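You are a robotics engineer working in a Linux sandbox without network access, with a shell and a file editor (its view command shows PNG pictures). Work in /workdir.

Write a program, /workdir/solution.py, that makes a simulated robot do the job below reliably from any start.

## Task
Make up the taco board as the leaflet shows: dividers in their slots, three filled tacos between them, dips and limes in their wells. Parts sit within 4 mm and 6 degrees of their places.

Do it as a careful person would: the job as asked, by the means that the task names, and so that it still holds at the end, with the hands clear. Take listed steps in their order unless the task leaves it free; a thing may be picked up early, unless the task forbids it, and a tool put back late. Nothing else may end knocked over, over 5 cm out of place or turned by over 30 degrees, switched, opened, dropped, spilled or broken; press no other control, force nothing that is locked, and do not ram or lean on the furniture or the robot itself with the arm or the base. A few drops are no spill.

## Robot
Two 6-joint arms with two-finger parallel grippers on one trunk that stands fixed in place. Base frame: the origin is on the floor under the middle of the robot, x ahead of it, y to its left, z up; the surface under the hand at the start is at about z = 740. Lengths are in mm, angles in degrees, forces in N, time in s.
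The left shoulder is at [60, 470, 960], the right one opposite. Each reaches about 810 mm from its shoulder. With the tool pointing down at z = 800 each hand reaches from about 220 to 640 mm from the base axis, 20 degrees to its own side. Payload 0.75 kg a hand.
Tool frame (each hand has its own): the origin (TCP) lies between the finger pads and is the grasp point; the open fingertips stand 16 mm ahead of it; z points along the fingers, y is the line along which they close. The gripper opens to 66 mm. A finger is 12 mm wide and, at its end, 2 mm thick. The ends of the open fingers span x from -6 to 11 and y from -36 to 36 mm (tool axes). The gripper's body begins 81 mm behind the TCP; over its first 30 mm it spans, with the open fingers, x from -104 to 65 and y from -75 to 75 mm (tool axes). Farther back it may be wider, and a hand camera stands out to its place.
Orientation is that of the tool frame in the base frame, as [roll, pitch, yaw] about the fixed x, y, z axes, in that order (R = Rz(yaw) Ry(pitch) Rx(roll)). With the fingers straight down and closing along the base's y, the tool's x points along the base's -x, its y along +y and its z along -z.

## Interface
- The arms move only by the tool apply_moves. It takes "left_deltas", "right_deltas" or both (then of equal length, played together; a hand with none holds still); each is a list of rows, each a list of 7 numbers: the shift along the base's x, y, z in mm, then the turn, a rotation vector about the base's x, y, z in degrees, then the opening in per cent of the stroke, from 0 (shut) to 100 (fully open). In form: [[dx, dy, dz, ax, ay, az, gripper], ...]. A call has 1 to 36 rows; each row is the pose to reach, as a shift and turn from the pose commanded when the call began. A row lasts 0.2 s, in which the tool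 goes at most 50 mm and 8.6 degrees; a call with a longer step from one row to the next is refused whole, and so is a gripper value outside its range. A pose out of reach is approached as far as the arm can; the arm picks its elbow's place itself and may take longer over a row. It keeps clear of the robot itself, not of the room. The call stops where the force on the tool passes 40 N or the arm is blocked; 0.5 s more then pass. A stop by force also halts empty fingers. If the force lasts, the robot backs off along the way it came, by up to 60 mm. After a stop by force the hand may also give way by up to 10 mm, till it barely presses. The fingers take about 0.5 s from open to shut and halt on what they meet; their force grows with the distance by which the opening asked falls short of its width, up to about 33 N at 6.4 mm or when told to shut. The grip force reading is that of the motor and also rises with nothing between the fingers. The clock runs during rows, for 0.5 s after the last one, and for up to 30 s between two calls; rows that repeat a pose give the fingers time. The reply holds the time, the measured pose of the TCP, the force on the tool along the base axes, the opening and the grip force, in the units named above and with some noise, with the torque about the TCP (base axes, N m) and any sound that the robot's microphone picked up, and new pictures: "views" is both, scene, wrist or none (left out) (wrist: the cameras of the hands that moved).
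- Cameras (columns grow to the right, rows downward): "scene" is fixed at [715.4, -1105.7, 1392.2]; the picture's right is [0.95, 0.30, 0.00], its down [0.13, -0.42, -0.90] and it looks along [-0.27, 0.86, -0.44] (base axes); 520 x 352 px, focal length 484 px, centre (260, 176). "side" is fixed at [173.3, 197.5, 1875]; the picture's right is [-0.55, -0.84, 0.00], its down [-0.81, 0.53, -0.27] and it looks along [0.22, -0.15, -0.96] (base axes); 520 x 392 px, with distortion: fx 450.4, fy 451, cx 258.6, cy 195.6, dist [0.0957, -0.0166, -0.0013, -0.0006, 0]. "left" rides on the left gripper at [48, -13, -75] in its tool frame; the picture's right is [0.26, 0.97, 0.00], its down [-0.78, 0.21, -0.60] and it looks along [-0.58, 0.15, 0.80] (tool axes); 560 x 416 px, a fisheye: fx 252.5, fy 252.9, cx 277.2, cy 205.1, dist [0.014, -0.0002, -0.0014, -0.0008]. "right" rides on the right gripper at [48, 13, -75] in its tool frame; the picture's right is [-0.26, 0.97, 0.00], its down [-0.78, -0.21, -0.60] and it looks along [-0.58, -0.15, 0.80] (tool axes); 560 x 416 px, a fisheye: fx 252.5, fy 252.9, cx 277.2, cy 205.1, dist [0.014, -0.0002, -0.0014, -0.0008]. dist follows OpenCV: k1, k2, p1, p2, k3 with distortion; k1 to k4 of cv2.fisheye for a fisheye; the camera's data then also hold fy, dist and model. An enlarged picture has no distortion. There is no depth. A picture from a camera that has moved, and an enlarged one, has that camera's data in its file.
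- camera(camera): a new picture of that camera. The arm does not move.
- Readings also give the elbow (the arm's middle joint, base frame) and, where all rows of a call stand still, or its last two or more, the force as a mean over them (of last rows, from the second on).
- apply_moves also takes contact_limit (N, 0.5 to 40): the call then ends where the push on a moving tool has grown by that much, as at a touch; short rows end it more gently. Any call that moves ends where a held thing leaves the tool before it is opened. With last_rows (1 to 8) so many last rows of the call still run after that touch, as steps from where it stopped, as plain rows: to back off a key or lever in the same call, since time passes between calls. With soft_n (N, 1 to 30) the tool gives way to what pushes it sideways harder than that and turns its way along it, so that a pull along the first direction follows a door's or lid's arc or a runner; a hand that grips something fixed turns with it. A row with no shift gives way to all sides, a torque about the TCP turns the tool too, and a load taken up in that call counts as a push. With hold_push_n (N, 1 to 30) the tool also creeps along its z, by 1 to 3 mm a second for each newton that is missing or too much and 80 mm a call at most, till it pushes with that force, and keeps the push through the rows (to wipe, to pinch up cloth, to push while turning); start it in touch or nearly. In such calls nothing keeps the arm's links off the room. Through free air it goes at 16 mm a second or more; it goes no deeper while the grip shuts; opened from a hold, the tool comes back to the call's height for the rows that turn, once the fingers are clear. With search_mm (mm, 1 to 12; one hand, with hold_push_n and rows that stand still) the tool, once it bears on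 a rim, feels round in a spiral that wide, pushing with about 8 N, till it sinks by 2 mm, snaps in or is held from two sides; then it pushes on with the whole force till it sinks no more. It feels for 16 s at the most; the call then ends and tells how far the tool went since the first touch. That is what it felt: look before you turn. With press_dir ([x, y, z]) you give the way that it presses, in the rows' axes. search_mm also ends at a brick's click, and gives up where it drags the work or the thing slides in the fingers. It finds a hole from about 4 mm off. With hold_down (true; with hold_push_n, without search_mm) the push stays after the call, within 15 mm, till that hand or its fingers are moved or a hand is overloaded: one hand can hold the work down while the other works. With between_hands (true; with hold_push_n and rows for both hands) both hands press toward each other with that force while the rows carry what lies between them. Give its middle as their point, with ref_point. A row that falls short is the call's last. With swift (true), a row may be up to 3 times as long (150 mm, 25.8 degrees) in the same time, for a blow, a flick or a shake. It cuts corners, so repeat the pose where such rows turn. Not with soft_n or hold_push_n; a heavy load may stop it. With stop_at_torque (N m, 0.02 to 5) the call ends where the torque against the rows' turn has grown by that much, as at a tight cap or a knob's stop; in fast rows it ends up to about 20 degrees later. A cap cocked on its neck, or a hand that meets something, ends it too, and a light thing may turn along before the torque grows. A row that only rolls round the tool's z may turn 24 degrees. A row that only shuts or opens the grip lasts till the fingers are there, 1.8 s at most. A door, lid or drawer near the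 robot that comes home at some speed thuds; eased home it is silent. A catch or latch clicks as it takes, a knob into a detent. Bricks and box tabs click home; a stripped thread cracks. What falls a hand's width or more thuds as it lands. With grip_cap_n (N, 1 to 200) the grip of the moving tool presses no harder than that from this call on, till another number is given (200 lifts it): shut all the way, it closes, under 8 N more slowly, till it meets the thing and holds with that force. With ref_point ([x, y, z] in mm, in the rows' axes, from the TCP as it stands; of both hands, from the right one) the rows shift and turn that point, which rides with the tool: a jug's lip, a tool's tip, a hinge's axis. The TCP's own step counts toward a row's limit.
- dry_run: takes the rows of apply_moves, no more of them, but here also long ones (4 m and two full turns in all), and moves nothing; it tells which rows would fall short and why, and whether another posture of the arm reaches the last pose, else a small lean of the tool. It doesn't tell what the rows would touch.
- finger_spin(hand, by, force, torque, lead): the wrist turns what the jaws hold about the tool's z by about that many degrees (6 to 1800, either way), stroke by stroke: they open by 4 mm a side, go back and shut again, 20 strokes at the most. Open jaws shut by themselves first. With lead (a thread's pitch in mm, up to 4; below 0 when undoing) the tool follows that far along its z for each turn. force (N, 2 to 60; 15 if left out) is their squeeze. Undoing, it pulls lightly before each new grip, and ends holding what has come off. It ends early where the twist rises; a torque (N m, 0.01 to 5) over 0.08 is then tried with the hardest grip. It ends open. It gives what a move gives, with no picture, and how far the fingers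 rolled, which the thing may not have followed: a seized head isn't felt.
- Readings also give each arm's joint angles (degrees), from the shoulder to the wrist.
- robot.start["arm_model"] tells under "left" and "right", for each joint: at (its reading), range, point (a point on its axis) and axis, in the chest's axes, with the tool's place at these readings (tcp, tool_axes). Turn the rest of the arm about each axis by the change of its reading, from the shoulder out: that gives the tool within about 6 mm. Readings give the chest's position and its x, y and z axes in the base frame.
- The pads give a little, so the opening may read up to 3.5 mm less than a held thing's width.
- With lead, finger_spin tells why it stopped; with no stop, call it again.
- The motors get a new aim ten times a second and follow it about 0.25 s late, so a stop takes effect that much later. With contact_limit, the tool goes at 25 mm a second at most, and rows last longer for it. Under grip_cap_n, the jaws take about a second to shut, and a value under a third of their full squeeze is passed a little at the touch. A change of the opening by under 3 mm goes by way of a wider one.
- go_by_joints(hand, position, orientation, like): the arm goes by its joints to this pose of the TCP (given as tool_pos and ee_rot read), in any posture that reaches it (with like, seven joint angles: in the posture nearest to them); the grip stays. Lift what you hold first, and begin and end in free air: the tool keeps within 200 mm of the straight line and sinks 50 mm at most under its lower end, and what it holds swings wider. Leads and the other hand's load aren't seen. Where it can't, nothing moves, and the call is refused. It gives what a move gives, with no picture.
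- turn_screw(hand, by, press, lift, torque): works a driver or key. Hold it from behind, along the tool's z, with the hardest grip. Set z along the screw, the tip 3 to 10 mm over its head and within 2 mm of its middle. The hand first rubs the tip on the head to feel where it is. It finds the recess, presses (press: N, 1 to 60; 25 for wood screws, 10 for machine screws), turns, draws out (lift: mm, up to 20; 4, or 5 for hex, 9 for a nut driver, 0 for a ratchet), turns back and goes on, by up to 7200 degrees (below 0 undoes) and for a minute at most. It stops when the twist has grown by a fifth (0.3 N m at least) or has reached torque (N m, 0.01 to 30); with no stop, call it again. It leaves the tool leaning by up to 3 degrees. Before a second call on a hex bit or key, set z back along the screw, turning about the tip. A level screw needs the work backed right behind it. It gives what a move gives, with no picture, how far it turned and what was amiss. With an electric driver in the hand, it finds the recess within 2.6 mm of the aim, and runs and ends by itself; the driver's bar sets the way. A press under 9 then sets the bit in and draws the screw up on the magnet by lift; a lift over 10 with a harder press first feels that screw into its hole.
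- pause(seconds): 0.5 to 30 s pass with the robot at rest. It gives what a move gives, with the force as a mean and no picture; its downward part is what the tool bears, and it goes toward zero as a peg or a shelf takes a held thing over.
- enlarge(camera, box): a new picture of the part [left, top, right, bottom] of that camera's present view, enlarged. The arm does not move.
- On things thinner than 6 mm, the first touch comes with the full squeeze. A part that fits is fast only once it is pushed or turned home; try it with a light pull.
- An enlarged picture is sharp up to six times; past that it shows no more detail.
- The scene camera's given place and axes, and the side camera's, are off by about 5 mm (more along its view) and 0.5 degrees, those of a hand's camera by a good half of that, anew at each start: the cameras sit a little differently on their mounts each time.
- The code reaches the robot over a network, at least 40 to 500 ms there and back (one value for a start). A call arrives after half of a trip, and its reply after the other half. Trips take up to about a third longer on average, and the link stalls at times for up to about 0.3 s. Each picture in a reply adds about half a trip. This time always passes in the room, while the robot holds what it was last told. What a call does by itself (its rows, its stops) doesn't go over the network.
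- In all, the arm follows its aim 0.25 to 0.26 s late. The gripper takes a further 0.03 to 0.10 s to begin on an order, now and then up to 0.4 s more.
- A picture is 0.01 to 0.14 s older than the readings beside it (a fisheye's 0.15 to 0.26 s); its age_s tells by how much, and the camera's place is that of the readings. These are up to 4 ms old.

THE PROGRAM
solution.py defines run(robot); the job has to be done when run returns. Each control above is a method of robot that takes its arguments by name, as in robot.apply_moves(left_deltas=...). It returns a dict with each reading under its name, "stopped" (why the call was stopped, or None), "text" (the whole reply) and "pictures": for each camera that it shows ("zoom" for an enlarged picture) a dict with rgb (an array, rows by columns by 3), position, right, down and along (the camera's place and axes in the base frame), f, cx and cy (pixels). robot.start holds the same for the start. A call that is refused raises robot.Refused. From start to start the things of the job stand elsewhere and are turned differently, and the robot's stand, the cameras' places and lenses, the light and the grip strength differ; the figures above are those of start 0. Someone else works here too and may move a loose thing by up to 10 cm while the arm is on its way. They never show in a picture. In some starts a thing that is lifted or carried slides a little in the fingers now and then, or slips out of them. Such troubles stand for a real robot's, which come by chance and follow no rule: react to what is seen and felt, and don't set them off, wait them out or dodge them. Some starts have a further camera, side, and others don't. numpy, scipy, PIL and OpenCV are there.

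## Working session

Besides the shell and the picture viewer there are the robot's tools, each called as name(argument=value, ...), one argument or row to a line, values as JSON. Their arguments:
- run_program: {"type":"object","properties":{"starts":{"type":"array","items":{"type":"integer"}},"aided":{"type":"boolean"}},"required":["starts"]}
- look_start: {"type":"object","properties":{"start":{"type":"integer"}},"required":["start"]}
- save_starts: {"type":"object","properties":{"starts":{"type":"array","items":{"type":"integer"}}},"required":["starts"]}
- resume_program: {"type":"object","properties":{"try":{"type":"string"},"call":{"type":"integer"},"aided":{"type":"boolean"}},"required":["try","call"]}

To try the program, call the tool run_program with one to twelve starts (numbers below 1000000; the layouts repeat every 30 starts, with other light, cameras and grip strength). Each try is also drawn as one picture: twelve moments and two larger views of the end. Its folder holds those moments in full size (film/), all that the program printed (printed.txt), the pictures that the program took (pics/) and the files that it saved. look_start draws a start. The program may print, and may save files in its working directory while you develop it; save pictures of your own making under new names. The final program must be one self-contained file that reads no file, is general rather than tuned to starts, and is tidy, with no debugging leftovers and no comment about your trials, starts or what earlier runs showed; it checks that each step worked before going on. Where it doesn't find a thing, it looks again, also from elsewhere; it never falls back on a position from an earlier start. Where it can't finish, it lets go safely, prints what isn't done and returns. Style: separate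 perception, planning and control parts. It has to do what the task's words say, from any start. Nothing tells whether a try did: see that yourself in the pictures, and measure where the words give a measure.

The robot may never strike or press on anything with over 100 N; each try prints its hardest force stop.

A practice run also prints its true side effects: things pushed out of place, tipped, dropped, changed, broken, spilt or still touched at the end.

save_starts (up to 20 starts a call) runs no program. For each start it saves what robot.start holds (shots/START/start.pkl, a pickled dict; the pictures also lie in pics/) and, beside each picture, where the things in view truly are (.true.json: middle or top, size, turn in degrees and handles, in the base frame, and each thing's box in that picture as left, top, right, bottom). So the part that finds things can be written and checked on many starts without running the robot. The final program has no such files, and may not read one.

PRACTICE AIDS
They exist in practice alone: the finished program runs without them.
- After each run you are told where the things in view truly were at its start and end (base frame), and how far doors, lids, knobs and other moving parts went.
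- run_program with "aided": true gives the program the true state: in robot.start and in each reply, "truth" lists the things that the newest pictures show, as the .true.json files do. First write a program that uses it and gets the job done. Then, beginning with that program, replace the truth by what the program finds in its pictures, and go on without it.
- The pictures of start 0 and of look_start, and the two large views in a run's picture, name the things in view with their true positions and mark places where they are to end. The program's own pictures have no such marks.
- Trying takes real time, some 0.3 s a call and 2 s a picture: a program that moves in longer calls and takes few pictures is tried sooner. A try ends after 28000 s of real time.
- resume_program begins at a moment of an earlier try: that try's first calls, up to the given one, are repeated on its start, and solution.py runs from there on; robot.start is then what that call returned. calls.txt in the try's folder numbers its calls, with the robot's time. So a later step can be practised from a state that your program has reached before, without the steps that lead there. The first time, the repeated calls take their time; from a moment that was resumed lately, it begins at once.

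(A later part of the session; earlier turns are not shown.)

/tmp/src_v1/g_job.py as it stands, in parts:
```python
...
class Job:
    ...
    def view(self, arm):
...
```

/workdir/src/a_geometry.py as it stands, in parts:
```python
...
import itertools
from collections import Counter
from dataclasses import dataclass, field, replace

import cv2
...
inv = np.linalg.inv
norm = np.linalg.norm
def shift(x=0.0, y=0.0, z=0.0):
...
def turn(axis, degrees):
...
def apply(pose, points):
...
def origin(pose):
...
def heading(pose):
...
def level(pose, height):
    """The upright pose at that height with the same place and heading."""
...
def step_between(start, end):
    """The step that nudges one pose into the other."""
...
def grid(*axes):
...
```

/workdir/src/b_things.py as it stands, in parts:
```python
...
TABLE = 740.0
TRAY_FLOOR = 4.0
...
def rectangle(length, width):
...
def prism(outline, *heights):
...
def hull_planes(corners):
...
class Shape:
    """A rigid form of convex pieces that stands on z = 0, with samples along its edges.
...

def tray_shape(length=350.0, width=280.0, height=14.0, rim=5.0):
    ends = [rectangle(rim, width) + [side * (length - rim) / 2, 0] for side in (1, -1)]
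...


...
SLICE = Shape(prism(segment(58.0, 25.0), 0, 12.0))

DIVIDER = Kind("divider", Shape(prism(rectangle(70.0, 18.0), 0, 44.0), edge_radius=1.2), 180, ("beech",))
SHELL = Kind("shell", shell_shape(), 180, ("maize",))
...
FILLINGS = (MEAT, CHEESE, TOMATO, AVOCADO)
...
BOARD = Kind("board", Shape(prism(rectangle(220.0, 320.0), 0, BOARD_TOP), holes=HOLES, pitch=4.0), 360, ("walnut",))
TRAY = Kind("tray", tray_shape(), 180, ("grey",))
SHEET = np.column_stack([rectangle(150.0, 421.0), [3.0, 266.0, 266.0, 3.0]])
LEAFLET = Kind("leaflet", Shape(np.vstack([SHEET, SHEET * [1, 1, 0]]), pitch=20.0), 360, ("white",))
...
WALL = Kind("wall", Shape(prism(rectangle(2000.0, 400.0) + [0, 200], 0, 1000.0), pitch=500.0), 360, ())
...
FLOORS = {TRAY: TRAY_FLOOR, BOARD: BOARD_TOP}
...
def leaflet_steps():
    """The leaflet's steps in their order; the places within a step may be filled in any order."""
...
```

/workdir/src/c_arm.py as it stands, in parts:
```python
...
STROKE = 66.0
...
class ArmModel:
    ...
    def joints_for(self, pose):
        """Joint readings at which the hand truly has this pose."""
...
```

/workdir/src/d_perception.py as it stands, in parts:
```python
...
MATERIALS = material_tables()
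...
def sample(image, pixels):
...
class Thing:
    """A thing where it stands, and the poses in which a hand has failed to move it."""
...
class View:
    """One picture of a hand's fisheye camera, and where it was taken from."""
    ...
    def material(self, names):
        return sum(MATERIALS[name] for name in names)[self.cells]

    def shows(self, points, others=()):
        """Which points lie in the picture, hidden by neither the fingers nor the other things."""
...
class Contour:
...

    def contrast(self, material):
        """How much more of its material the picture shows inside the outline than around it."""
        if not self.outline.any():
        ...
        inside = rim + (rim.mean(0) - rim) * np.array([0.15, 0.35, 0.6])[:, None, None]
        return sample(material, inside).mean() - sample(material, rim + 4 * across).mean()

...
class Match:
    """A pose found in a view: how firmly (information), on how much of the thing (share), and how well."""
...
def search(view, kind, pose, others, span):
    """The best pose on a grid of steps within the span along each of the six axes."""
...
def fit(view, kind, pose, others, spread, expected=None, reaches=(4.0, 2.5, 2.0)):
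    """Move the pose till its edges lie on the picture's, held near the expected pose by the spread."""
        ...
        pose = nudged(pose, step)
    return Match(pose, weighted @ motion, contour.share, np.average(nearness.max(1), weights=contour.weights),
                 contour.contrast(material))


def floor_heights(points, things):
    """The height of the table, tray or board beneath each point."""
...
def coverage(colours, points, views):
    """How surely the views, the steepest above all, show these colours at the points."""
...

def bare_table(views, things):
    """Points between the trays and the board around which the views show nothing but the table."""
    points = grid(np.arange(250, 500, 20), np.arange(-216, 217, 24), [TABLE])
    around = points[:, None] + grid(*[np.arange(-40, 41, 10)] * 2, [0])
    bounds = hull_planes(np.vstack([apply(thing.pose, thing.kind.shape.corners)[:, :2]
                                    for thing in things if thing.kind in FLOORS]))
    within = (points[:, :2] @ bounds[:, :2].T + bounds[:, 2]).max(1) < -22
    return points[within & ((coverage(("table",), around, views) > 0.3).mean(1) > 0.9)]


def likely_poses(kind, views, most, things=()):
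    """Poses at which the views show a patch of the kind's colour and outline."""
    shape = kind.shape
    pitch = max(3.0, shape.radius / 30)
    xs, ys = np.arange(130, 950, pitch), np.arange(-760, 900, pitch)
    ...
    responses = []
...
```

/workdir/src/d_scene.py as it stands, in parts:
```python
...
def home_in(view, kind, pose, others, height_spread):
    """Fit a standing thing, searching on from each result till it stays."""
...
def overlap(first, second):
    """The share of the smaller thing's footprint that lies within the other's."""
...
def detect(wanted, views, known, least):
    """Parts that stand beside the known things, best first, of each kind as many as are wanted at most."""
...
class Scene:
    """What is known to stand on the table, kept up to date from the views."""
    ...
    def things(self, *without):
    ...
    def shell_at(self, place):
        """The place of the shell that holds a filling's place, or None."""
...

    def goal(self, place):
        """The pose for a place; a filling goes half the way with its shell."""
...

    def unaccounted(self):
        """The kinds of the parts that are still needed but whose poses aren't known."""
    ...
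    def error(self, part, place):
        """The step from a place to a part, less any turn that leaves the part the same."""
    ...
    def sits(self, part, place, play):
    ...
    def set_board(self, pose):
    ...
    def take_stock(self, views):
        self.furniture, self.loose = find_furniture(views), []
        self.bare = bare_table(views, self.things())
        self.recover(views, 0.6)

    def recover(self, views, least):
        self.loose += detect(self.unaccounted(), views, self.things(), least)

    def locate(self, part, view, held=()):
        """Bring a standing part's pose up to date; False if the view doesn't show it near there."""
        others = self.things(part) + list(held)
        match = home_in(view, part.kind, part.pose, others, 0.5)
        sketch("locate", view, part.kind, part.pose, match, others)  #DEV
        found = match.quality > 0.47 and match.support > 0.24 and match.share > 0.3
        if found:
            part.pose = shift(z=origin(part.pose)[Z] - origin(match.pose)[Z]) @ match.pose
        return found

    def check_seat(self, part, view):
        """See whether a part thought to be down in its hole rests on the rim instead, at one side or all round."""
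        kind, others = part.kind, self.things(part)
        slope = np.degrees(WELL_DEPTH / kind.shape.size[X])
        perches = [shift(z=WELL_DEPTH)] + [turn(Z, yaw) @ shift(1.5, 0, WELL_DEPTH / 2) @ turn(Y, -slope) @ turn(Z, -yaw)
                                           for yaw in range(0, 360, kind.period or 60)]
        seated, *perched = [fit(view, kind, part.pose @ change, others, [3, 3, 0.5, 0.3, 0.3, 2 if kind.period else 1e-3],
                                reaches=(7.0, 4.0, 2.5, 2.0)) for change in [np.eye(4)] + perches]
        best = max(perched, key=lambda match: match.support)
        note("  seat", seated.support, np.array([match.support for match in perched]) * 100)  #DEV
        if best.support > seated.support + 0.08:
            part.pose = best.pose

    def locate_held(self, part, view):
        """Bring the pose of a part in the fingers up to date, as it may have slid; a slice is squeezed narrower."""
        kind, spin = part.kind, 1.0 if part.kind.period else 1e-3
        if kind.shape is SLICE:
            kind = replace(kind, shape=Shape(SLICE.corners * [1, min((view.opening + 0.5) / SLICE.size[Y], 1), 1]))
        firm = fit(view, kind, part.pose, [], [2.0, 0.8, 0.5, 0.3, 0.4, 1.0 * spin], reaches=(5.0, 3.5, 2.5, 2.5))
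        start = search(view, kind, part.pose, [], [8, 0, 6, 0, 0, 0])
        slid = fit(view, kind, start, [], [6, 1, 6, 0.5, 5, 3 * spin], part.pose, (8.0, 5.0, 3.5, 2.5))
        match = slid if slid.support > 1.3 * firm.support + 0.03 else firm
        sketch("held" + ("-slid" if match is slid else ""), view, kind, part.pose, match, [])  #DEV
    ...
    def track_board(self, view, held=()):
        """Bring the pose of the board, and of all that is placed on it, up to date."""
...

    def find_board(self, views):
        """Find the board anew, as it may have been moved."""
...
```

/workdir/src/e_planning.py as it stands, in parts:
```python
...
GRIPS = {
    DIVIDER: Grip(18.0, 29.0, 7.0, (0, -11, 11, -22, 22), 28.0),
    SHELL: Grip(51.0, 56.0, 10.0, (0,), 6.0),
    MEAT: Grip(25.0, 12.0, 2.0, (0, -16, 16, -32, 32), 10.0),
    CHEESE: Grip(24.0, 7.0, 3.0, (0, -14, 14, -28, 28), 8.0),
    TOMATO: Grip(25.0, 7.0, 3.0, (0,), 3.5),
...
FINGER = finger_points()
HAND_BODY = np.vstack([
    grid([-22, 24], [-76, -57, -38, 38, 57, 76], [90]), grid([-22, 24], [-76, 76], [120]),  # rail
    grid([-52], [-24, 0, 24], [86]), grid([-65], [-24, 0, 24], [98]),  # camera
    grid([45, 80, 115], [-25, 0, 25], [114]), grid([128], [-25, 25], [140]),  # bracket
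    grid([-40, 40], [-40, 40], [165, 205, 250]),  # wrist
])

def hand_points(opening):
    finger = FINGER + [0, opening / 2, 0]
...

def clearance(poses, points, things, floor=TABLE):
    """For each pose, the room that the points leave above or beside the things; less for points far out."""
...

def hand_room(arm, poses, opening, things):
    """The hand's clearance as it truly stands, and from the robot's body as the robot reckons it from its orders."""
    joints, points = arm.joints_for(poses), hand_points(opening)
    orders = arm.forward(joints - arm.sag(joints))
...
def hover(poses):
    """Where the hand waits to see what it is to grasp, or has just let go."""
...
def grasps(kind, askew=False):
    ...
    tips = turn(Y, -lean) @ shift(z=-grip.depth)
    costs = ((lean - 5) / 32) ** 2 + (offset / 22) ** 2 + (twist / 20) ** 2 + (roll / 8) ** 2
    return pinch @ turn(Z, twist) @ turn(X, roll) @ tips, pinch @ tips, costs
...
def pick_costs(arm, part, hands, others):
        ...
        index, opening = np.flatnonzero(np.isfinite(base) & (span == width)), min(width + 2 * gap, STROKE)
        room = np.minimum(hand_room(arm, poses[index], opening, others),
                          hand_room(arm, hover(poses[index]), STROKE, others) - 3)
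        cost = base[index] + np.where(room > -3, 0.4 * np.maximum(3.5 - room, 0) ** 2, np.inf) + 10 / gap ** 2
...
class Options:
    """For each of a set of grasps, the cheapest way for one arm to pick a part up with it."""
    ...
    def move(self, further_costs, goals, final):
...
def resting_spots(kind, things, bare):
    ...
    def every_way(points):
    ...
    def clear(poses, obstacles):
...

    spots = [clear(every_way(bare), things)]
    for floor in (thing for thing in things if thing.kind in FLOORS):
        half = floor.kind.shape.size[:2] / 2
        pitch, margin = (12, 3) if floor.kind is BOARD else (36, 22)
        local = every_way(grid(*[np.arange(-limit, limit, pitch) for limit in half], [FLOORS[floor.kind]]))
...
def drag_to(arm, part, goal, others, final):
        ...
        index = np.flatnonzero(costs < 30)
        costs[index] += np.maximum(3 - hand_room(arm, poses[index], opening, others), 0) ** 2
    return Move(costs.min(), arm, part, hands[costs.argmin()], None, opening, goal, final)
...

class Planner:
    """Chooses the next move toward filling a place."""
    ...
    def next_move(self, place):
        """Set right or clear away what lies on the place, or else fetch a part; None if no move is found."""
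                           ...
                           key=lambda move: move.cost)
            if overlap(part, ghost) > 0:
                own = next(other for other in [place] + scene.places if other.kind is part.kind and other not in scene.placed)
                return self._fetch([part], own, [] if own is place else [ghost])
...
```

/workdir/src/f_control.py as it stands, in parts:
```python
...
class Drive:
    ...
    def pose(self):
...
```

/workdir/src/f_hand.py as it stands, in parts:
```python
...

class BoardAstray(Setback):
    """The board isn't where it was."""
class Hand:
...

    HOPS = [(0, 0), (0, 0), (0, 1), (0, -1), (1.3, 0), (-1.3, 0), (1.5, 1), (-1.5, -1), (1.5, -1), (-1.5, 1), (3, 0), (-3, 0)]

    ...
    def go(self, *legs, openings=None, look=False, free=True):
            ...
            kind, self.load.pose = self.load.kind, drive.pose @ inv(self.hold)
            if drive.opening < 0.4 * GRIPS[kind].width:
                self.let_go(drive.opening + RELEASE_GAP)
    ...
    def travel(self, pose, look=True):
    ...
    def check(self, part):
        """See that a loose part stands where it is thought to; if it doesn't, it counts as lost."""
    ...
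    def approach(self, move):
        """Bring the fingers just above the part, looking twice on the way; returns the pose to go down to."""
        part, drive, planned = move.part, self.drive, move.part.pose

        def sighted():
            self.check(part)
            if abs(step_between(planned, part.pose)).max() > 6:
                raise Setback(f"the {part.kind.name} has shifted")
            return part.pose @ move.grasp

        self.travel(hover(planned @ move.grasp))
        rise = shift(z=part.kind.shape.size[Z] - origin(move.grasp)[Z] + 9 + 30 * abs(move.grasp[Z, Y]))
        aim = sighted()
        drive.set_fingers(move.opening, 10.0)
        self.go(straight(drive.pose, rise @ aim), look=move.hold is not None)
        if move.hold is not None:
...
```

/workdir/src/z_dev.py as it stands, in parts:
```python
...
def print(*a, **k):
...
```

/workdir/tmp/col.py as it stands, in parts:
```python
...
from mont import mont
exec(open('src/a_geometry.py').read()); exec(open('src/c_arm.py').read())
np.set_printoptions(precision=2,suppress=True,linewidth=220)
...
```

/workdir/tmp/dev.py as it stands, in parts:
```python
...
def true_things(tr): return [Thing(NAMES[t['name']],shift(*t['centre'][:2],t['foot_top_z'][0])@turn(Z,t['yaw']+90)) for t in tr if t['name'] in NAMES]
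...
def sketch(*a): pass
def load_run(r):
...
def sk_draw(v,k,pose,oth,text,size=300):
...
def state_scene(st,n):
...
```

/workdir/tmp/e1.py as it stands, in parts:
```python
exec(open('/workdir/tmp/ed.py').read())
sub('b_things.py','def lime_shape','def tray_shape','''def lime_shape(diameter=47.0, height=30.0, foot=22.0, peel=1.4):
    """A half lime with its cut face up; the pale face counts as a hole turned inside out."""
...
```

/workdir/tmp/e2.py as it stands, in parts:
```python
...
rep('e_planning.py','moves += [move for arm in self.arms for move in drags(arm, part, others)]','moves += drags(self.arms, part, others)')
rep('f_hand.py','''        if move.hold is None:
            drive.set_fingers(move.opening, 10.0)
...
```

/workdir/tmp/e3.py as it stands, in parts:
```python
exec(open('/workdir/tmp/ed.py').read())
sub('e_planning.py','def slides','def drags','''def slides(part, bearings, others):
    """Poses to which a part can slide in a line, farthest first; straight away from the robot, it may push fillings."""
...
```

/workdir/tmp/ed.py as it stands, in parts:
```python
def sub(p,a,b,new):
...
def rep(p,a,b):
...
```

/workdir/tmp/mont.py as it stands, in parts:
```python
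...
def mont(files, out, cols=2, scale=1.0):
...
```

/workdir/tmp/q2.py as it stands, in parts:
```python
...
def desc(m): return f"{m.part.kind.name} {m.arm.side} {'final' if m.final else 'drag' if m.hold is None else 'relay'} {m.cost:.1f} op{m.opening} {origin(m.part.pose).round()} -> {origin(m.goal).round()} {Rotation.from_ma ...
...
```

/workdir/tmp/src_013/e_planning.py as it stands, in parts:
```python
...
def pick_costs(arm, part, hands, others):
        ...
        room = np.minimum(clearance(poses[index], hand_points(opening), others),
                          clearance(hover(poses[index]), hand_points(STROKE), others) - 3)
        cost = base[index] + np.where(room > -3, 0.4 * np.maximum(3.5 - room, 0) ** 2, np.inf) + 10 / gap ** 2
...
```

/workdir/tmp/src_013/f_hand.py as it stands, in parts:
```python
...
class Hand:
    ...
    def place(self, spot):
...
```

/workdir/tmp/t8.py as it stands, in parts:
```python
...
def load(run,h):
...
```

```bash
cd /workdir && export OMP_NUM_THREADS=1 && cat > tmp/e4.py <<'E'
exec(open('/workdir/tmp/ed.py').read())
rep('b_things.py','height=14.0, rim=5.0','height=14.0, rim=7.0')
rep('b_things.py','''SHEET = np''','''TRAY_RIM = replace(TRAY, shape=Shape(prism(rectangle(*TRAY.shape.size[:2]), 12.0, 16.0), pitch=5.0))
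SHEET = np''')
sub('d_perception.py','def bare_table','def likely_poses','''def bare_table(views, things):
    """Points between the trays and the board around which the views show nothing but the table and known things."""
    points = grid(np.arange(250, 520, 16), np.arange(-224, 225, 16), [TABLE])
    around = points[:, None] + grid(*[np.arange(-40, 41, 10)] * 2, [0])
    bounds = hull_planes(np.vstack([apply(thing.pose, thing.kind.shape.corners)[:, :2]
                                    for thing in things if thing.kind in FLOORS]))
    within = (points[:, :2] @ bounds[:, :2].T + bounds[:, 2]).max(1) < 0
    explained = coverage(("table",), around, views) > 0.3
    for thing in things:
        explained |= (abs(apply(inv(thing.pose), around)[..., :2]) < thing.kind.shape.size[:2] / 2 + 12).all(2)
    return points[within & (explained.mean(1) > 0.9) & (floor_heights(points, things) == TABLE)]


''')
rep('d_scene.py','''        self.bare = bare_table(views, self.things())
        self.recover(views, 0.6)
''','''        self.recover(views, 0.6)
        self.bare = bare_table(views, [thing for thing in self.things() if thing.kind in FLOORS] + self.loose)
''')
sub('d_scene.py','    def locate(self','    def check_seat','''    def locate(self, part, view, held=()):
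        """Bring a standing part's pose up to date; False if the view doesn't show it near there."""
        others = self.things(part) + list(held)
        match = home_in(view, part.kind, part.pose, others, 0.5)
        if match.quality < 0.7 and self._stands_alone(part, part.pose):
            for x, y in ((0, 18), (0, -18), (25, 0), (-25, 0)):
                rival = home_in(view, part.kind, part.pose @ shift(x, y), others, 0.5)
                if rival.quality > match.quality + 0.1 and self._stands_alone(part, rival.pose):
                    match = rival
        sketch("locate", view, part.kind, part.pose, match, others)  #DEV
        found = match.quality > 0.47 and match.support > 0.24 and match.share > 0.3
        if found:
            part.pose = shift(z=origin(part.pose)[Z] - origin(match.pose)[Z]) @ match.pose
        return found

    def _stands_alone(self, part, pose):
        return all(overlap(Thing(part.kind, pose), other) < 0.2
                   for other in [*self.loose, *self.placed.values()] if other is not part)

    def track_trays(self, part, view):
        """Bring up to date the pose of any tray whose rim runs near the part."""
        for tray in (thing for thing in self.furniture if thing.kind is TRAY):
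            beyond = (abs(origin(inv(tray.pose) @ part.pose)[:2]) - TRAY.shape.size[:2] / 2).max()
            if abs(beyond) < part.kind.shape.radius + 30:
                others = self.things(tray)
                start = search(view, TRAY_RIM, tray.pose, others, [14, 14, 0, 0, 0, 4])
                match = fit(view, TRAY_RIM, start, others, [8, 8, 0.3, 0.05, 0.05, 3], tray.pose, (6.0, 4.0, 2.5))
                sketch("tray", view, TRAY, tray.pose, match, others)  #DEV
                if match.support > 0.45:
                    tray.pose = level(match.pose, TABLE)

''')
rep('d_scene.py','''        start = search(view, kind, part.pose, [], [8, 0, 6, 0, 0, 0])
        slid = fit(view, kind, start, [], [6, 1, 6, 0.5, 5, 3 * spin], part.pose, (8.0, 5.0, 3.5, 2.5))
''','''        starts = [search(view, kind, part.pose, [], [8, 0, 6, 0, tilt, 0]) for tilt in (0, 10)]
        slid = max((fit(view, kind, start, [], [6, 1, 6, 0.5, 7, 3 * spin], part.pose, (8.0, 5.0, 3.5, 2.5))
                    for start in starts), key=lambda match: match.support)
''')
sub('e_planning.py','def hand_points','def clearance','''def hand_points(opening, shut=STROKE):
    """Points on the hand, and on the way that its fingertips take as they close to that width."""
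    tips = [FINGER[FINGER[:, Z] == 0] + [0, width / 2, 0] for width in np.arange(shut, opening - 3, 8)]
    finger = np.vstack([FINGER + [0, opening / 2, 0]] + tips)
    return np.vstack([finger, finger * [1, -1, 1], HAND_BODY])


''')
rep('e_planning.py','def hand_room(arm, poses, opening, things):','def hand_room(arm, poses, points, things):')
rep('e_planning.py','joints, points = arm.joints_for(poses), hand_points(opening)','joints = arm.joints_for(poses)')
rep('e_planning.py','np.minimum(hand_room(arm, poses[index], opening, others),','np.minimum(hand_room(arm, poses[index], hand_points(opening, width), others),')
rep('e_planning.py','hover(poses[index]), STROKE, others)','hover(poses[index]), hand_points(STROKE), others)')
rep('e_planning.py','3 - hand_room(arm, poses[index], opening, others)','3 - hand_room(arm, poses[index], hand_points(opening), others)')
rep('e_planning.py','(12, 3) if floor.kind is BOARD else (36, 22)','(12, 3) if floor.kind is BOARD else (24, 16)')
rep('e_planning.py','(twist / 20) ** 2','(twist / (12 if kind.shape is SLICE else 20)) ** 2')
rep('f_hand.py','''class BoardAstray''','''class Shifted(Setback):
    """Seen from near, things stand otherwise than the move was planned for."""


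class BoardAstray''')
rep('f_hand.py','if drive.opening < 0.4 * GRIPS[kind].width:','if drive.lost_hold or drive.opening < 0.4 * GRIPS[kind].width:')
sub('f_hand.py','        part, drive, planned = move.part','        self.travel(hover','''        part, drive, planned = move.part, self.drive, move.part.pose

        def room():
            return hand_room(self.arm, (part.pose @ move.grasp)[None], hand_points(move.opening), self.scene.things(part))[0]

        def sighted():
            self.check(part)
            if abs(step_between(planned, part.pose)).max() > 6 or room() < needed:
                raise Shifted(f"the {part.kind.name} stands otherwise than expected")
            return part.pose @ move.grasp

        needed = min(room() - 2, 1.0)
''')
rep('f_hand.py','''        self.travel(hover(planned @ move.grasp))
''','''        self.scene.track_trays(part, self.travel(hover(planned @ move.grasp)))
''')
rep('f_hand.py','(1.5, 1), (-1.5, -1), (1.5, -1), (-1.5, 1), (3, 0), (-3, 0)]','(2.5, 0.5), (-2.5, -0.5)]')
E
python3 tmp/e4.py && cat > tmp/q4.py <<'E'
from q2 import *
def views_of(st,V,arms,ns): 
    A={a.side:a for a in arms}; return [View(A[V[n]['side']],V[n]['joints'],V[n]['opening'],V[n]['picture']) for n in sorted(V) if n in ns]
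if __name__=='__main__':
    st,V,S=load_run('016_start34'); n0=min(st['states']); arms,sc0=state_scene(st,n0)
    bare=bare_table(views_of(st,V,arms,range(n0+1)),[t for t in sc0.things() if t.kind in FLOORS]+sc0.loose); print(len(bare),bare.min(0),bare.max(0))
    arms,sc=state_scene(st,214); sc.bare=bare; P=Planner(arms,sc)
    for pl in [p for p in sc.places if p not in sc.placed]:
        for k in range(5):
            t0=time.time(); m=P.next_move(pl)
            if m is None: print('None',pl.kind.name); break
            print(desc(m),round(time.time()-t0),flush=True); m.part.pose=m.goal
            if m.final: sc.loose.remove(m.part); sc.placed[pl]=m.part; break
E
python3 tmp/q4.py | grep -v final; python3 - <<'E'
import pickle
L=pickle.load(open('/workdir/tmp/layouts.pkl','rb'))
print([(n,sum(k=='divider' and p[2,3]<742 for k,p in L[n])) for n in range(30) if any(k=='divider' and p[2,3]<742 for k,p in L[n])])
E
```

```text
91 [330.  16. 740.] [506. 224. 740.]
meat right relay 4.2 op39.0 [ 599. -135.  744.] -> [330.  80. 740.] [ -0.   0. -24.] 1
cheese right relay 2.2 op38.0 [ 480. -136.  744.] -> [330.  48. 740.] [-0.  0. -8.] 2
cheese right relay 2.4 op38.0 [485. -83. 744.] -> [330.  48. 740.] [-0.  0. -8.] 1
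tomato slice right relay 1.9 op39.0 [ 384. -134.  744.] -> [376. -25. 744.] [-0.  0.  0.] 1
lime right relay 0.8 op60.0 [ 422. -217.  744.] -> [376. -25. 744.] [30.  0. -8.] 6
salsa dip right relay 1.0 op66.0 [ 568. -194.  744.] -> [376. -49. 744.] [30.  0. -8.] 2
cream dip right relay 4.6 op66.0 [ 736. -189.  740.] -> [346. 112. 740.] [ -0.   8. -46.] 3
[]
```

```bash
cd /workdir && export OMP_NUM_THREADS=1 && awk '/^\[6[0-9] /,/^\[130 /' runs/016_start39/log.txt | sed 's/  */ /g' | cut -c1-130 | grep -E 'move|PRINT|found div|#3[0-3]' | head -9; cat > tmp/div1.py <<'E'
from q4 import *
st,V,S=load_run('016_start39'); n=S[32]['n']; arms,sc=state_scene(st,min(k for k in st['states'] if k>n)); true=S[32]['pose']; print(n,origin(true),heading(true),[k for k in V if n<=k<n+20])
ims=[]
for v in views_of(st,V,arms,range(n+1,n+17)):
    if v.shows(apply(true,DIVIDER.shape.corners),sc.things()).mean()>.8:
        m=home_in(v,DIVIDER,true,sc.things(),.5); ims.append(sk_draw(v,DIVIDER,m.pose@shift(0,0,0),[Thing(WALL,shift(300,-200,740))] if 0 else sc.things(),f'{m.support:.2f} {m.colour:.2f}',225))
mont(ims,'tmp/a.png',8)
E
python3 tmp/div1.py
```

```text
[63 256s] move divider left relay 2.16 32.0 [409. 413.6 744. ] [350. 0. 740.] [-0. 0. 0.] [ 0. 0. 22.]
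[65 265s] #30 locate divider [ 0.2 0.3 0.4 -0. 0. 0.1] 0.74 0.44 1.0
[69 279s] #31 held-slid divider [ 0.5 0.4 1.6 0.5 -1.8 0.6] 0.32 -0.04 0.59
[72 287s] #32 locate divider [-0.9 0.1 -0.2 0. -0. 1.4] 0.24 0.04 1.0
[72 287s] PRINT Looking again: the divider is not where it was expected.
[87 352s] PRINT Looking again: no divider is in sight and in reach.
[100 411s] PRINT Looking again: no divider is in sight and in reach.
[113 470s] PRINT Looking again: no divider is in sight and in reach.
[126 530s] PRINT Looking again: no divider is in sight and in reach.
72 [349.66   1.29 739.78] -88.29581760922851 [72, 73, 74, 76, 77, 78, 79, 80, 82, 83, 84, 85, 86, 87, 89, 90, 91]
```

View /workdir/tmp/a.png

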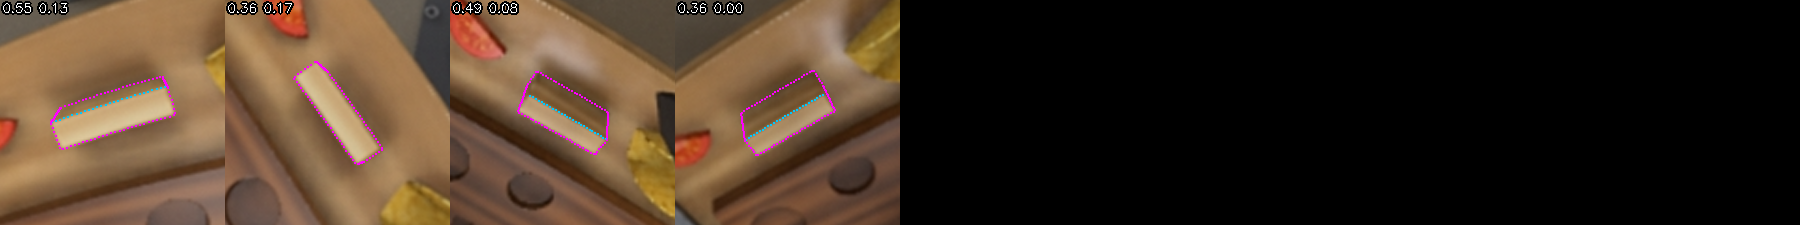

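```bash
cd /workdir && export OMP_NUM_THREADS=1 && cat > tmp/e5.py <<'E'
exec(open('/workdir/tmp/ed.py').read())
rep('b_things.py','edge_radius=1.2), 180, ("beech",))','edge_radius=1.2), 180, ("beech",),\n               face=("beech", "bright wood"))')
rep('d_perception.py','''        return sum(MATERIALS[name] for name in names)[self.cells]
''','''        """How likely each pixel is to show one of the materials; on the wooden table, beech stands out only as brighter."""
        likely = sum(MATERIALS.get(name, 0) for name in names)[self.cells]
        if "bright wood" in names:
            excess = self.tones[..., 0] - cv2.blur(self.tones[..., 0], (41, 41))
            likely = np.maximum(likely, MATERIALS["table"][self.cells] * np.clip(6 * excess, 0, 1))
        return likely
''')
rep('d_perception.py','''    return Match(pose, weighted @ motion, contour.share, np.average(nearness.max(1), weights=contour.weights),
                 contour.contrast(material))
''','''    colour = contour.contrast(material, material)
    if kind is DIVIDER and origin(pose)[Z] < TABLE + TRAY_FLOOR / 2:
        colour = max(colour, 0.4 * contour.contrast(np.minimum(view.material(("beech", "table")), 1), 0 * material))
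    return Match(pose, weighted @ motion, contour.share, np.average(nearness.max(1), weights=contour.weights), colour)
''')
rep('d_perception.py','''    def contrast(self, material):
        """How much more of its material the picture shows inside the outline than around it."""''','''    def contrast(self, within, around):
        """How much more the picture shows of one material within the outline than of another around it."""''')
rep('d_perception.py','sample(material, inside).mean() - sample(material, rim + 4 * across).mean()','sample(within, inside).mean() - sample(around, rim + 4 * across).mean()')
rep('d_scene.py','match.support > 0.24 and','match.support > 0.22 and')
rep('e_planning.py','spots = [clear(every_way(bare), things)]','spots = [] if kind is DIVIDER else [clear(every_way(bare), things)]')
E
python3 tmp/e5.py; cat > tmp/div2.py <<'E'
from q4 import *
import dev
def note(*a): print('  ',*a)
dev.note=note
st,V,S=load_run('016_start39'); arms,sc=state_scene(st,min(k for k in st['states'] if k>72))
for ns in ([72],[73,74],range(76,88),range(89,101)):
    print(ns); detect([DIVIDER]*3,views_of(st,V,arms,ns),sc.things(),.4)
E
python3 tmp/div2.py; grep -h REVIEW runs/016_start{32,33,42,49,90}/log.txt | sed 's/.*REVIEW //; s/\[/ /; s/\]//; s/ slice//; s/ dip//' | awk '{n[$1]++; f[$1]+=($2=="True"); if($2=="True"){e=sqrt($3*$3+$4*$4); l[$1]=l[$1] sprintf(" %.1f",e)}} END{for(k in n) print k,f[k]"/"n[k],l[k]}'
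```

```text
[72]
   found divider [379.79  64.97 740.  ] 88.25769796238944 0.5533755907267255
   found divider [307.25  27.51 740.  ] 91.07993736576213 0.48622249513695426
[73, 74]
   found divider [ 299.41 -310.31  740.  ] 92.18516414138857 0.6237304184033243
   found divider [391.67 187.85 740.  ] 85.27529018808762 0.4612341058006111
   found divider [503.2  587.94 740.  ] 72.10862312078437 0.4547626899066217
range(76, 88)
   found divider [349.03   0.42 740.  ] 89.88247573530438 0.7675260701623012
   found divider [ 296.86 -522.89  740.  ] 88.75742358483208 0.5262324907424685
   found divider [ 295.7  -394.98  740.  ] 88.36143575500982 0.5010729213998087
range(89, 101)
   found divider [349.77   1.14 740.  ] 90.15911997926699 0.7792441703886445
   found divider [ 297.93 -505.76  740.  ] 90.40641934188221 0.6052987923846584
   found divider [ 296.97 -239.22  740.  ] 90.68513587903134 0.558383953491933
lime 16/16  2.5 2.4 0.5 0.6 2.2 2.1 0.4 0.4 0.6 0.9 1.3 1.6 1.4 1.9 2.6 2.9
tomato 20/20  0.7 1.6 3.0 3.0 0.9 1.6 1.0 1.6 0.9 0.7 1.0 1.4 0.3 1.1 1.2 1.8 1.1 1.6 2.3 2.9
divider 31/31  0.4 0.6 0.3 0.6 0.7 0.5 0.4 1.3 1.2 1.0 0.6 0.4 0.7 0.5 0.7 2.4 1.0 0.1 0.2 1.3 0.8 0.1 1.9 0.6 0.9 0.7 1.1 0.7 1.0 1.1 1.3
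meat 16/19  1.7 1.5 3.3 1.0 1.0 0.7 2.6 0.9 0.2 1.1 2.4 4.4 1.7 2.5 1.0 3.6
cream 4/4  1.3 2.1 1.8 2.0
cheese 10/30  0.5 0.5 2.8 2.0 2.2 1.3 0.9 0.8 0.8 2.1
salsa 5/5  0.5 0.4 1.8 1.4 1.6
shell 30/30  0.2 0.1 0.5 0.4 0.5 0.8 0.2 0.1 0.7 0.7 6.0 5.7 1.6 2.9 0.7 0.9 0.4 0.5 2.0 2.1 0.7 0.4 1.3 0.9 0.6 0.8 2.3 3.1 0.9 2.1
avocado 9/10  1.0 0.9 2.1 1.2 0.3 1.3 1.7 2.1 0.8
```

```bash
cd /workdir && export OMP_NUM_THREADS=1 && sed -i 's/colour, 0.4 \* contour/colour, 0.35 * contour/' src/d_perception.py && cat > tmp/fin.py <<'E'
from dev import *
def errs(tr):
    T=true_things(tr); B=[t for t in T if t.kind is BOARD]
    if not B: return {}
    sc=Scene([p for s in leaflet_steps() for p in s]); sc.set_board(B[0].pose); o={}
    for i,p in enumerate(sc.places):
        for t in T:
            if t.kind is p.kind and norm(sc.error(t,p)[:2])<25 and abs(sc.error(t,p)[2])<9: o[i]=sc.error(t,p)
    return o
if __name__=='__main__':
    for r in sys.argv[2:]:
        st,V,S=load_run(r); last={}
        for n in sorted(V):
            for i,e in errs(V[n]['truth'] or []).items():
                if i in map(int,sys.argv[1].split(',')) and (i not in last or norm((e-last[i])[:2])>2.1): print(r[-2:],n,i,e.round(1)); last[i]=e
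E
grep -E 'REVIEW shell' runs/016_start{32,33,42,49,90}/log.txt | awk -F'[][]' '{split($4,a," "); if(a[1]*a[1]+a[2]*a[2]>8) print}'; python3 tmp/fin.py 4,5,6 016_start33 016_start42 016_start90
```

```text
runs/016_start33/log.txt:[450 1682s]   REVIEW shell True [ 5.7 -2.  -0.3 -0.3]
runs/016_start33/log.txt:[450 1682s]   REVIEW shell True [ 5.5 -1.6 -0.3 -0.4]
runs/016_start42/log.txt:[488 1657s]   REVIEW shell True [ 0.4  2.9 -0.2  0.2]
runs/016_start90/log.txt:[420 1491s]   REVIEW shell True [ 2.5 -1.8 -0.   0.2]
33 80 4 [ 0.7 -1.   6.   0. ]
33 90 5 [ 0.7 -0.3  6.   0. ]
33 99 6 [-1.3  0.5  4.   0. ]
33 171 6 [ 4.4 -2.1  0.  -1. ]
42 85 4 [0. 2. 5. 1.]
42 94 5 [1. 0. 4. 1.]
42 103 6 [0. 0. 6. 0.]
90 73 4 [-0.2 -0.6  5.   1. ]
90 82 5 [-0.4 -0.6  5.   0. ]
90 85 5 [1.6 0.4 0.  1. ]
90 91 6 [ 1.4 -0.6  8.   0. ]
90 365 5 [ 1.9 -1.9  0.   0. ]
```

```bash
cd /workdir && awk '/^\[1[2-9][0-9] /' runs/016_start33/log.txt | sed 's/  */ /g' | grep -E 'move|RESULT|PRINT|locate shell|touch' | cut -c1-125 | awk -F'[][ ]' '$2>=140 && $2<=200' | head -40; cat tmp/tr.py
```

```text
[141 569s] #85 locate shell [-0.1 0.2 -0.9 0. -0. 0.1] 0.72 0.49 1.0
[141 569s] RESULT meat [-2.5 -0.3 0.4 -0.2]
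[141 569s] move meat left final 0.1 0.0 [443.3 129.8 767.6] [445.8 130.3 767.2] [180. 0. 0.] [ 0. 0. 18.8]
[144 581s] #89 locate shell [-0.1 -0. -1. 0. -0. -0. ] 0.69 0.5 1.0
[145 583s] touch [ 0.6 -0.1 2.9] way [ 2.5 0.6 -0. ]
[149 593s] #91 locate shell [-0. 0.1 -0.9 0. -0. 0. ] 0.66 0.51 1.0
[149 593s] RESULT meat [ 0.3 -0.2 0.2 -0.5]
[150 598s] move meat right final 3.87 39.0 [ 652.7 -220.1 740. ] [451.8 62.4 767.3] [ -0. 0. -30.] [-15. 0. 11.5]
[156 620s] #97 locate shell [ 0.1 1.3 -0.2 -0. -0. 0.1] 0.62 0.71 0.55
[157 624s] #100 locate shell [-0.1 -0.3 -0.9 -0. -0. -0. ] 0.58 0.51 0.47
[162 636s] #102 locate shell [ 0. 0.3 -0.7 -0.1 0. 0.1] 0.56 0.46 0.96
[162 636s] RESULT meat [-4.6 1.1 0.2 -1.1]
[163 643s] move meat left final 0.2 0.0 [446.7 63.2 767.5] [451.4 62.6 767.3] [-0. 0. 0.] [ 0. 0. 18.8]
[166 656s] #106 locate shell [-0.2 -1.4 -0.9 0. -0. -0.2] 0.68 0.47 1.0
[167 658s] touch [ 0.9 -0.4 2.6] way [5.3 0.3 0. ]
[171 668s] #108 locate shell [ 4.9 -1.6 -1. 0.1 0. -0.3] 0.68 0.5 1.0
[171 668s] RESULT meat [-1.9 -2.1 -0. -1. ]
[171 668s] move meat left final 0.22 0.0 [452.3 59.6 767.5] [454. 61.9 767.5] [-0. 0. 0.] [ 0. 0. 18.8]
[174 679s] #112 locate shell [ 0. 0.1 -0.9 0. -0. 0. ] 0.67 0.5 1.0
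[175 681s] touch [ 1.3 -1.2 2.4] way [ 1.4 2.2 -0. ]
[180 693s] #114 locate shell [ 0.5 -0.1 -0.8 0. -0. -0. ] 0.67 0.49 1.0
[180 693s] RESULT meat [-0.9 -0. -0.2 -1. ]
[180 693s] move cheese left final 5.35 33.0 [ 320.3 -130.2 744. ] [438.8 197.6 786.7] [180. 0. -36.] [12.2 -0. 6. ]
[186 714s] #120 locate shell [ 0.7 0.1 -1.1 -0. 0. -0.1] 0.65 0.62 0.55
[187 718s] #123 locate shell [ 0.1 -0.5 -0. 0. -0. -0.2] 0.59 0.54 0.41
[191 728s] #125 locate shell [ 0.2 0.7 -1.2 -0. 0. 0.2] 0.65 0.5 0.75
[191 728s] RESULT cheese [ 1.2 -0.1 -0.1 0.1]
[192 735s] move cheese right relay 2.12 38.0 [ 372.2 -245.9 744. ] [270. 0. 740.] [-0. 0. 0.] [0. 0. 4.]
from dev import *
PL=[p for s in leaflet_steps() for p in s]
def terr(truth,kind,near,B,byaw):
    T=[t for t in true_things(truth) if t.kind is kind]
    if not T: return None
    rel=min((inv(B)@t.pose for t in T),key=lambda p:norm(origin(p)[:2]-near[:2]))
    return rel if norm(origin(rel)[:2]-near[:2])<25 else None
def fm(p,pl): return '   -   ' if p is None else '%4.1f %4.1f %3.0f %2.0f'%(*(origin(p)-origin(pl.pose)),wrap(heading(p),180))
kinds=sys.argv[1].split(',')
for r in sys.argv[2:]:
  for d in sorted(glob.glob('runs/'+r)):
    st,V,S=load_run(d[5:]); last=[v['truth'] for v in V.values() if v['truth']]
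    B=true_things(st['truth'])[0].pose; dv={}
    for tr in last:
        for t in true_things(tr):
            for s in SLOTS:
                if t.kind is DIVIDER and abs(origin(t.pose)[2]-754)<1 and norm(origin(inv(B)@t.pose)[:2]-s)<4: dv[s]=origin(inv(B)@t.pose)[0]-33
    B=B@turn(Z,np.clip(-np.degrees(sum(s[1]*e for s,e in dv.items())/(sum(s[1]**2 for s in dv)+12000)),-.5,.5))
    ks=sorted(S)
    for k in ks:
        s=S[k]
        if s['tag']=='locate' and any(x in s['kind'] for x in kinds) and k>3 and S[k-1]['tag']=='board' and S[k-1]['n']==s['n'] and S[k-2]['n']!=s['n']:
            h=[S[j] for j in ks if j<k and 'held' in S[j]['tag']][-1]; b=S[h['k']+1]; K=KN[s['kind']]
            est1=inv(S[k-1]['pose'])@s['pose']; est0=inv(b['pose'])@h['pose']; pl=min((p for p in PL if p.kind is K),key=lambda p:norm(origin(p.pose)-origin(est1)))
            sh=terr(V[s['n']]['truth'],SHELL,origin(pl.pose),B,0); v=sk_view(st,V,h)[0]; g=inv(h['pose'])@v.hand
            tl=[t['tilt'] for t in V[h['n']]['truth'] if NAMES.get(t['name']) is K and t['centre'][2]>790]
            print(d[14:],K.name[:4],h['side'][0],'%3.0f'%np.degrees(np.arcsin(g[2,0])),'+' if v.hand[0,0]>0 else '-','held est',fm(est0,pl),'true',fm(terr(V[h['n']]['truth'],K,origin(pl.pose),B,0),pl),'tilt',max(tl+[0]),'| after est',fm(est1,pl),'true',fm(terr(V[s['n']]['truth'],K,origin(pl.pose),B,0),pl),'| shell',fm(sh,pl)[:9])
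```

```bash
cd /workdir && export OMP_NUM_THREADS=1 && cat > tmp/e6.py <<'E'
exec(open('/workdir/tmp/ed.py').read())
rep('a_geometry.py','from collections import Counter\n','from collections import Counter\nfrom contextlib import suppress\n')
sub('d_scene.py','    def goal(self','    def unaccounted','''    def contents(self, place):
        """The fillings that lie in the shell of this place."""
        return [part for other, part in self.placed.items() if place.kind is SHELL and other.kind in FILLINGS
                and origin(other.pose)[Y] == origin(place.pose)[Y]]

    def goal(self, place):
        """The pose for a place; a filling goes half the way with its shell."""
        shell = self.shell_at(place)
        x, y, _, yaw = self.error(self.placed[shell], shell) / 2 if shell else np.zeros(4)
        return self.board.pose @ place.pose @ shift(x, y) @ turn(Z, yaw)

    def accept(self, part, place):
        self.loose.remove(part)
        self.placed[place] = part

    def reopen(self, place):
        self.loose.append(self.placed.pop(place))

''')
rep('d_scene.py','''    def find_board(self''','''    def confirm(self, place, view):
        """Whether the view shows the place's part within the task's bounds."""
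        part = self.placed[place]
        return self.track_board(view) and self.locate(part, view) and self.sits(part, place, 3.6)

    def find_board(self''')
rep('e_planning.py','''class Planner:''','''def shove(arm, shell, place, scene):
    """The move that shifts a shell by its sides, so that it and its fillings share what error is left."""
    offsets = np.array([origin(part.pose) - origin(shell.pose) for part in [shell] + scene.contents(place)])
    x, y, _ = origin(scene.goal(place)) - (offsets.min(0) + offsets.max(0)) / 2
    goal = shift(x, y, origin(shell.pose)[Z]) @ turn(Z, heading(shell.pose) - scene.error(shell, place)[3])
    options = Options(arm, shell, scene.things(shell))
    return options.move(0.0, [goal] * len(options.costs), True)


class Planner:''')
rep('e_planning.py','''            if overlap(part, ghost) > 0:
''','''            if part.kind is SHELL and scene.sits(part, place, 20):
                return min((shove(arm, part, place, scene) for arm in self.arms), key=lambda move: move.cost)
            if overlap(part, ghost) > 0:
''')
E
python3 tmp/e6.py; sed -n '/^class Move/,/^def endings/p' src/e_planning.py | grep -n 'inv(spin)'
```

```text
30:                    spin @ self.holds[best], self.openings[best], goals[best] @ inv(spin), final)
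```

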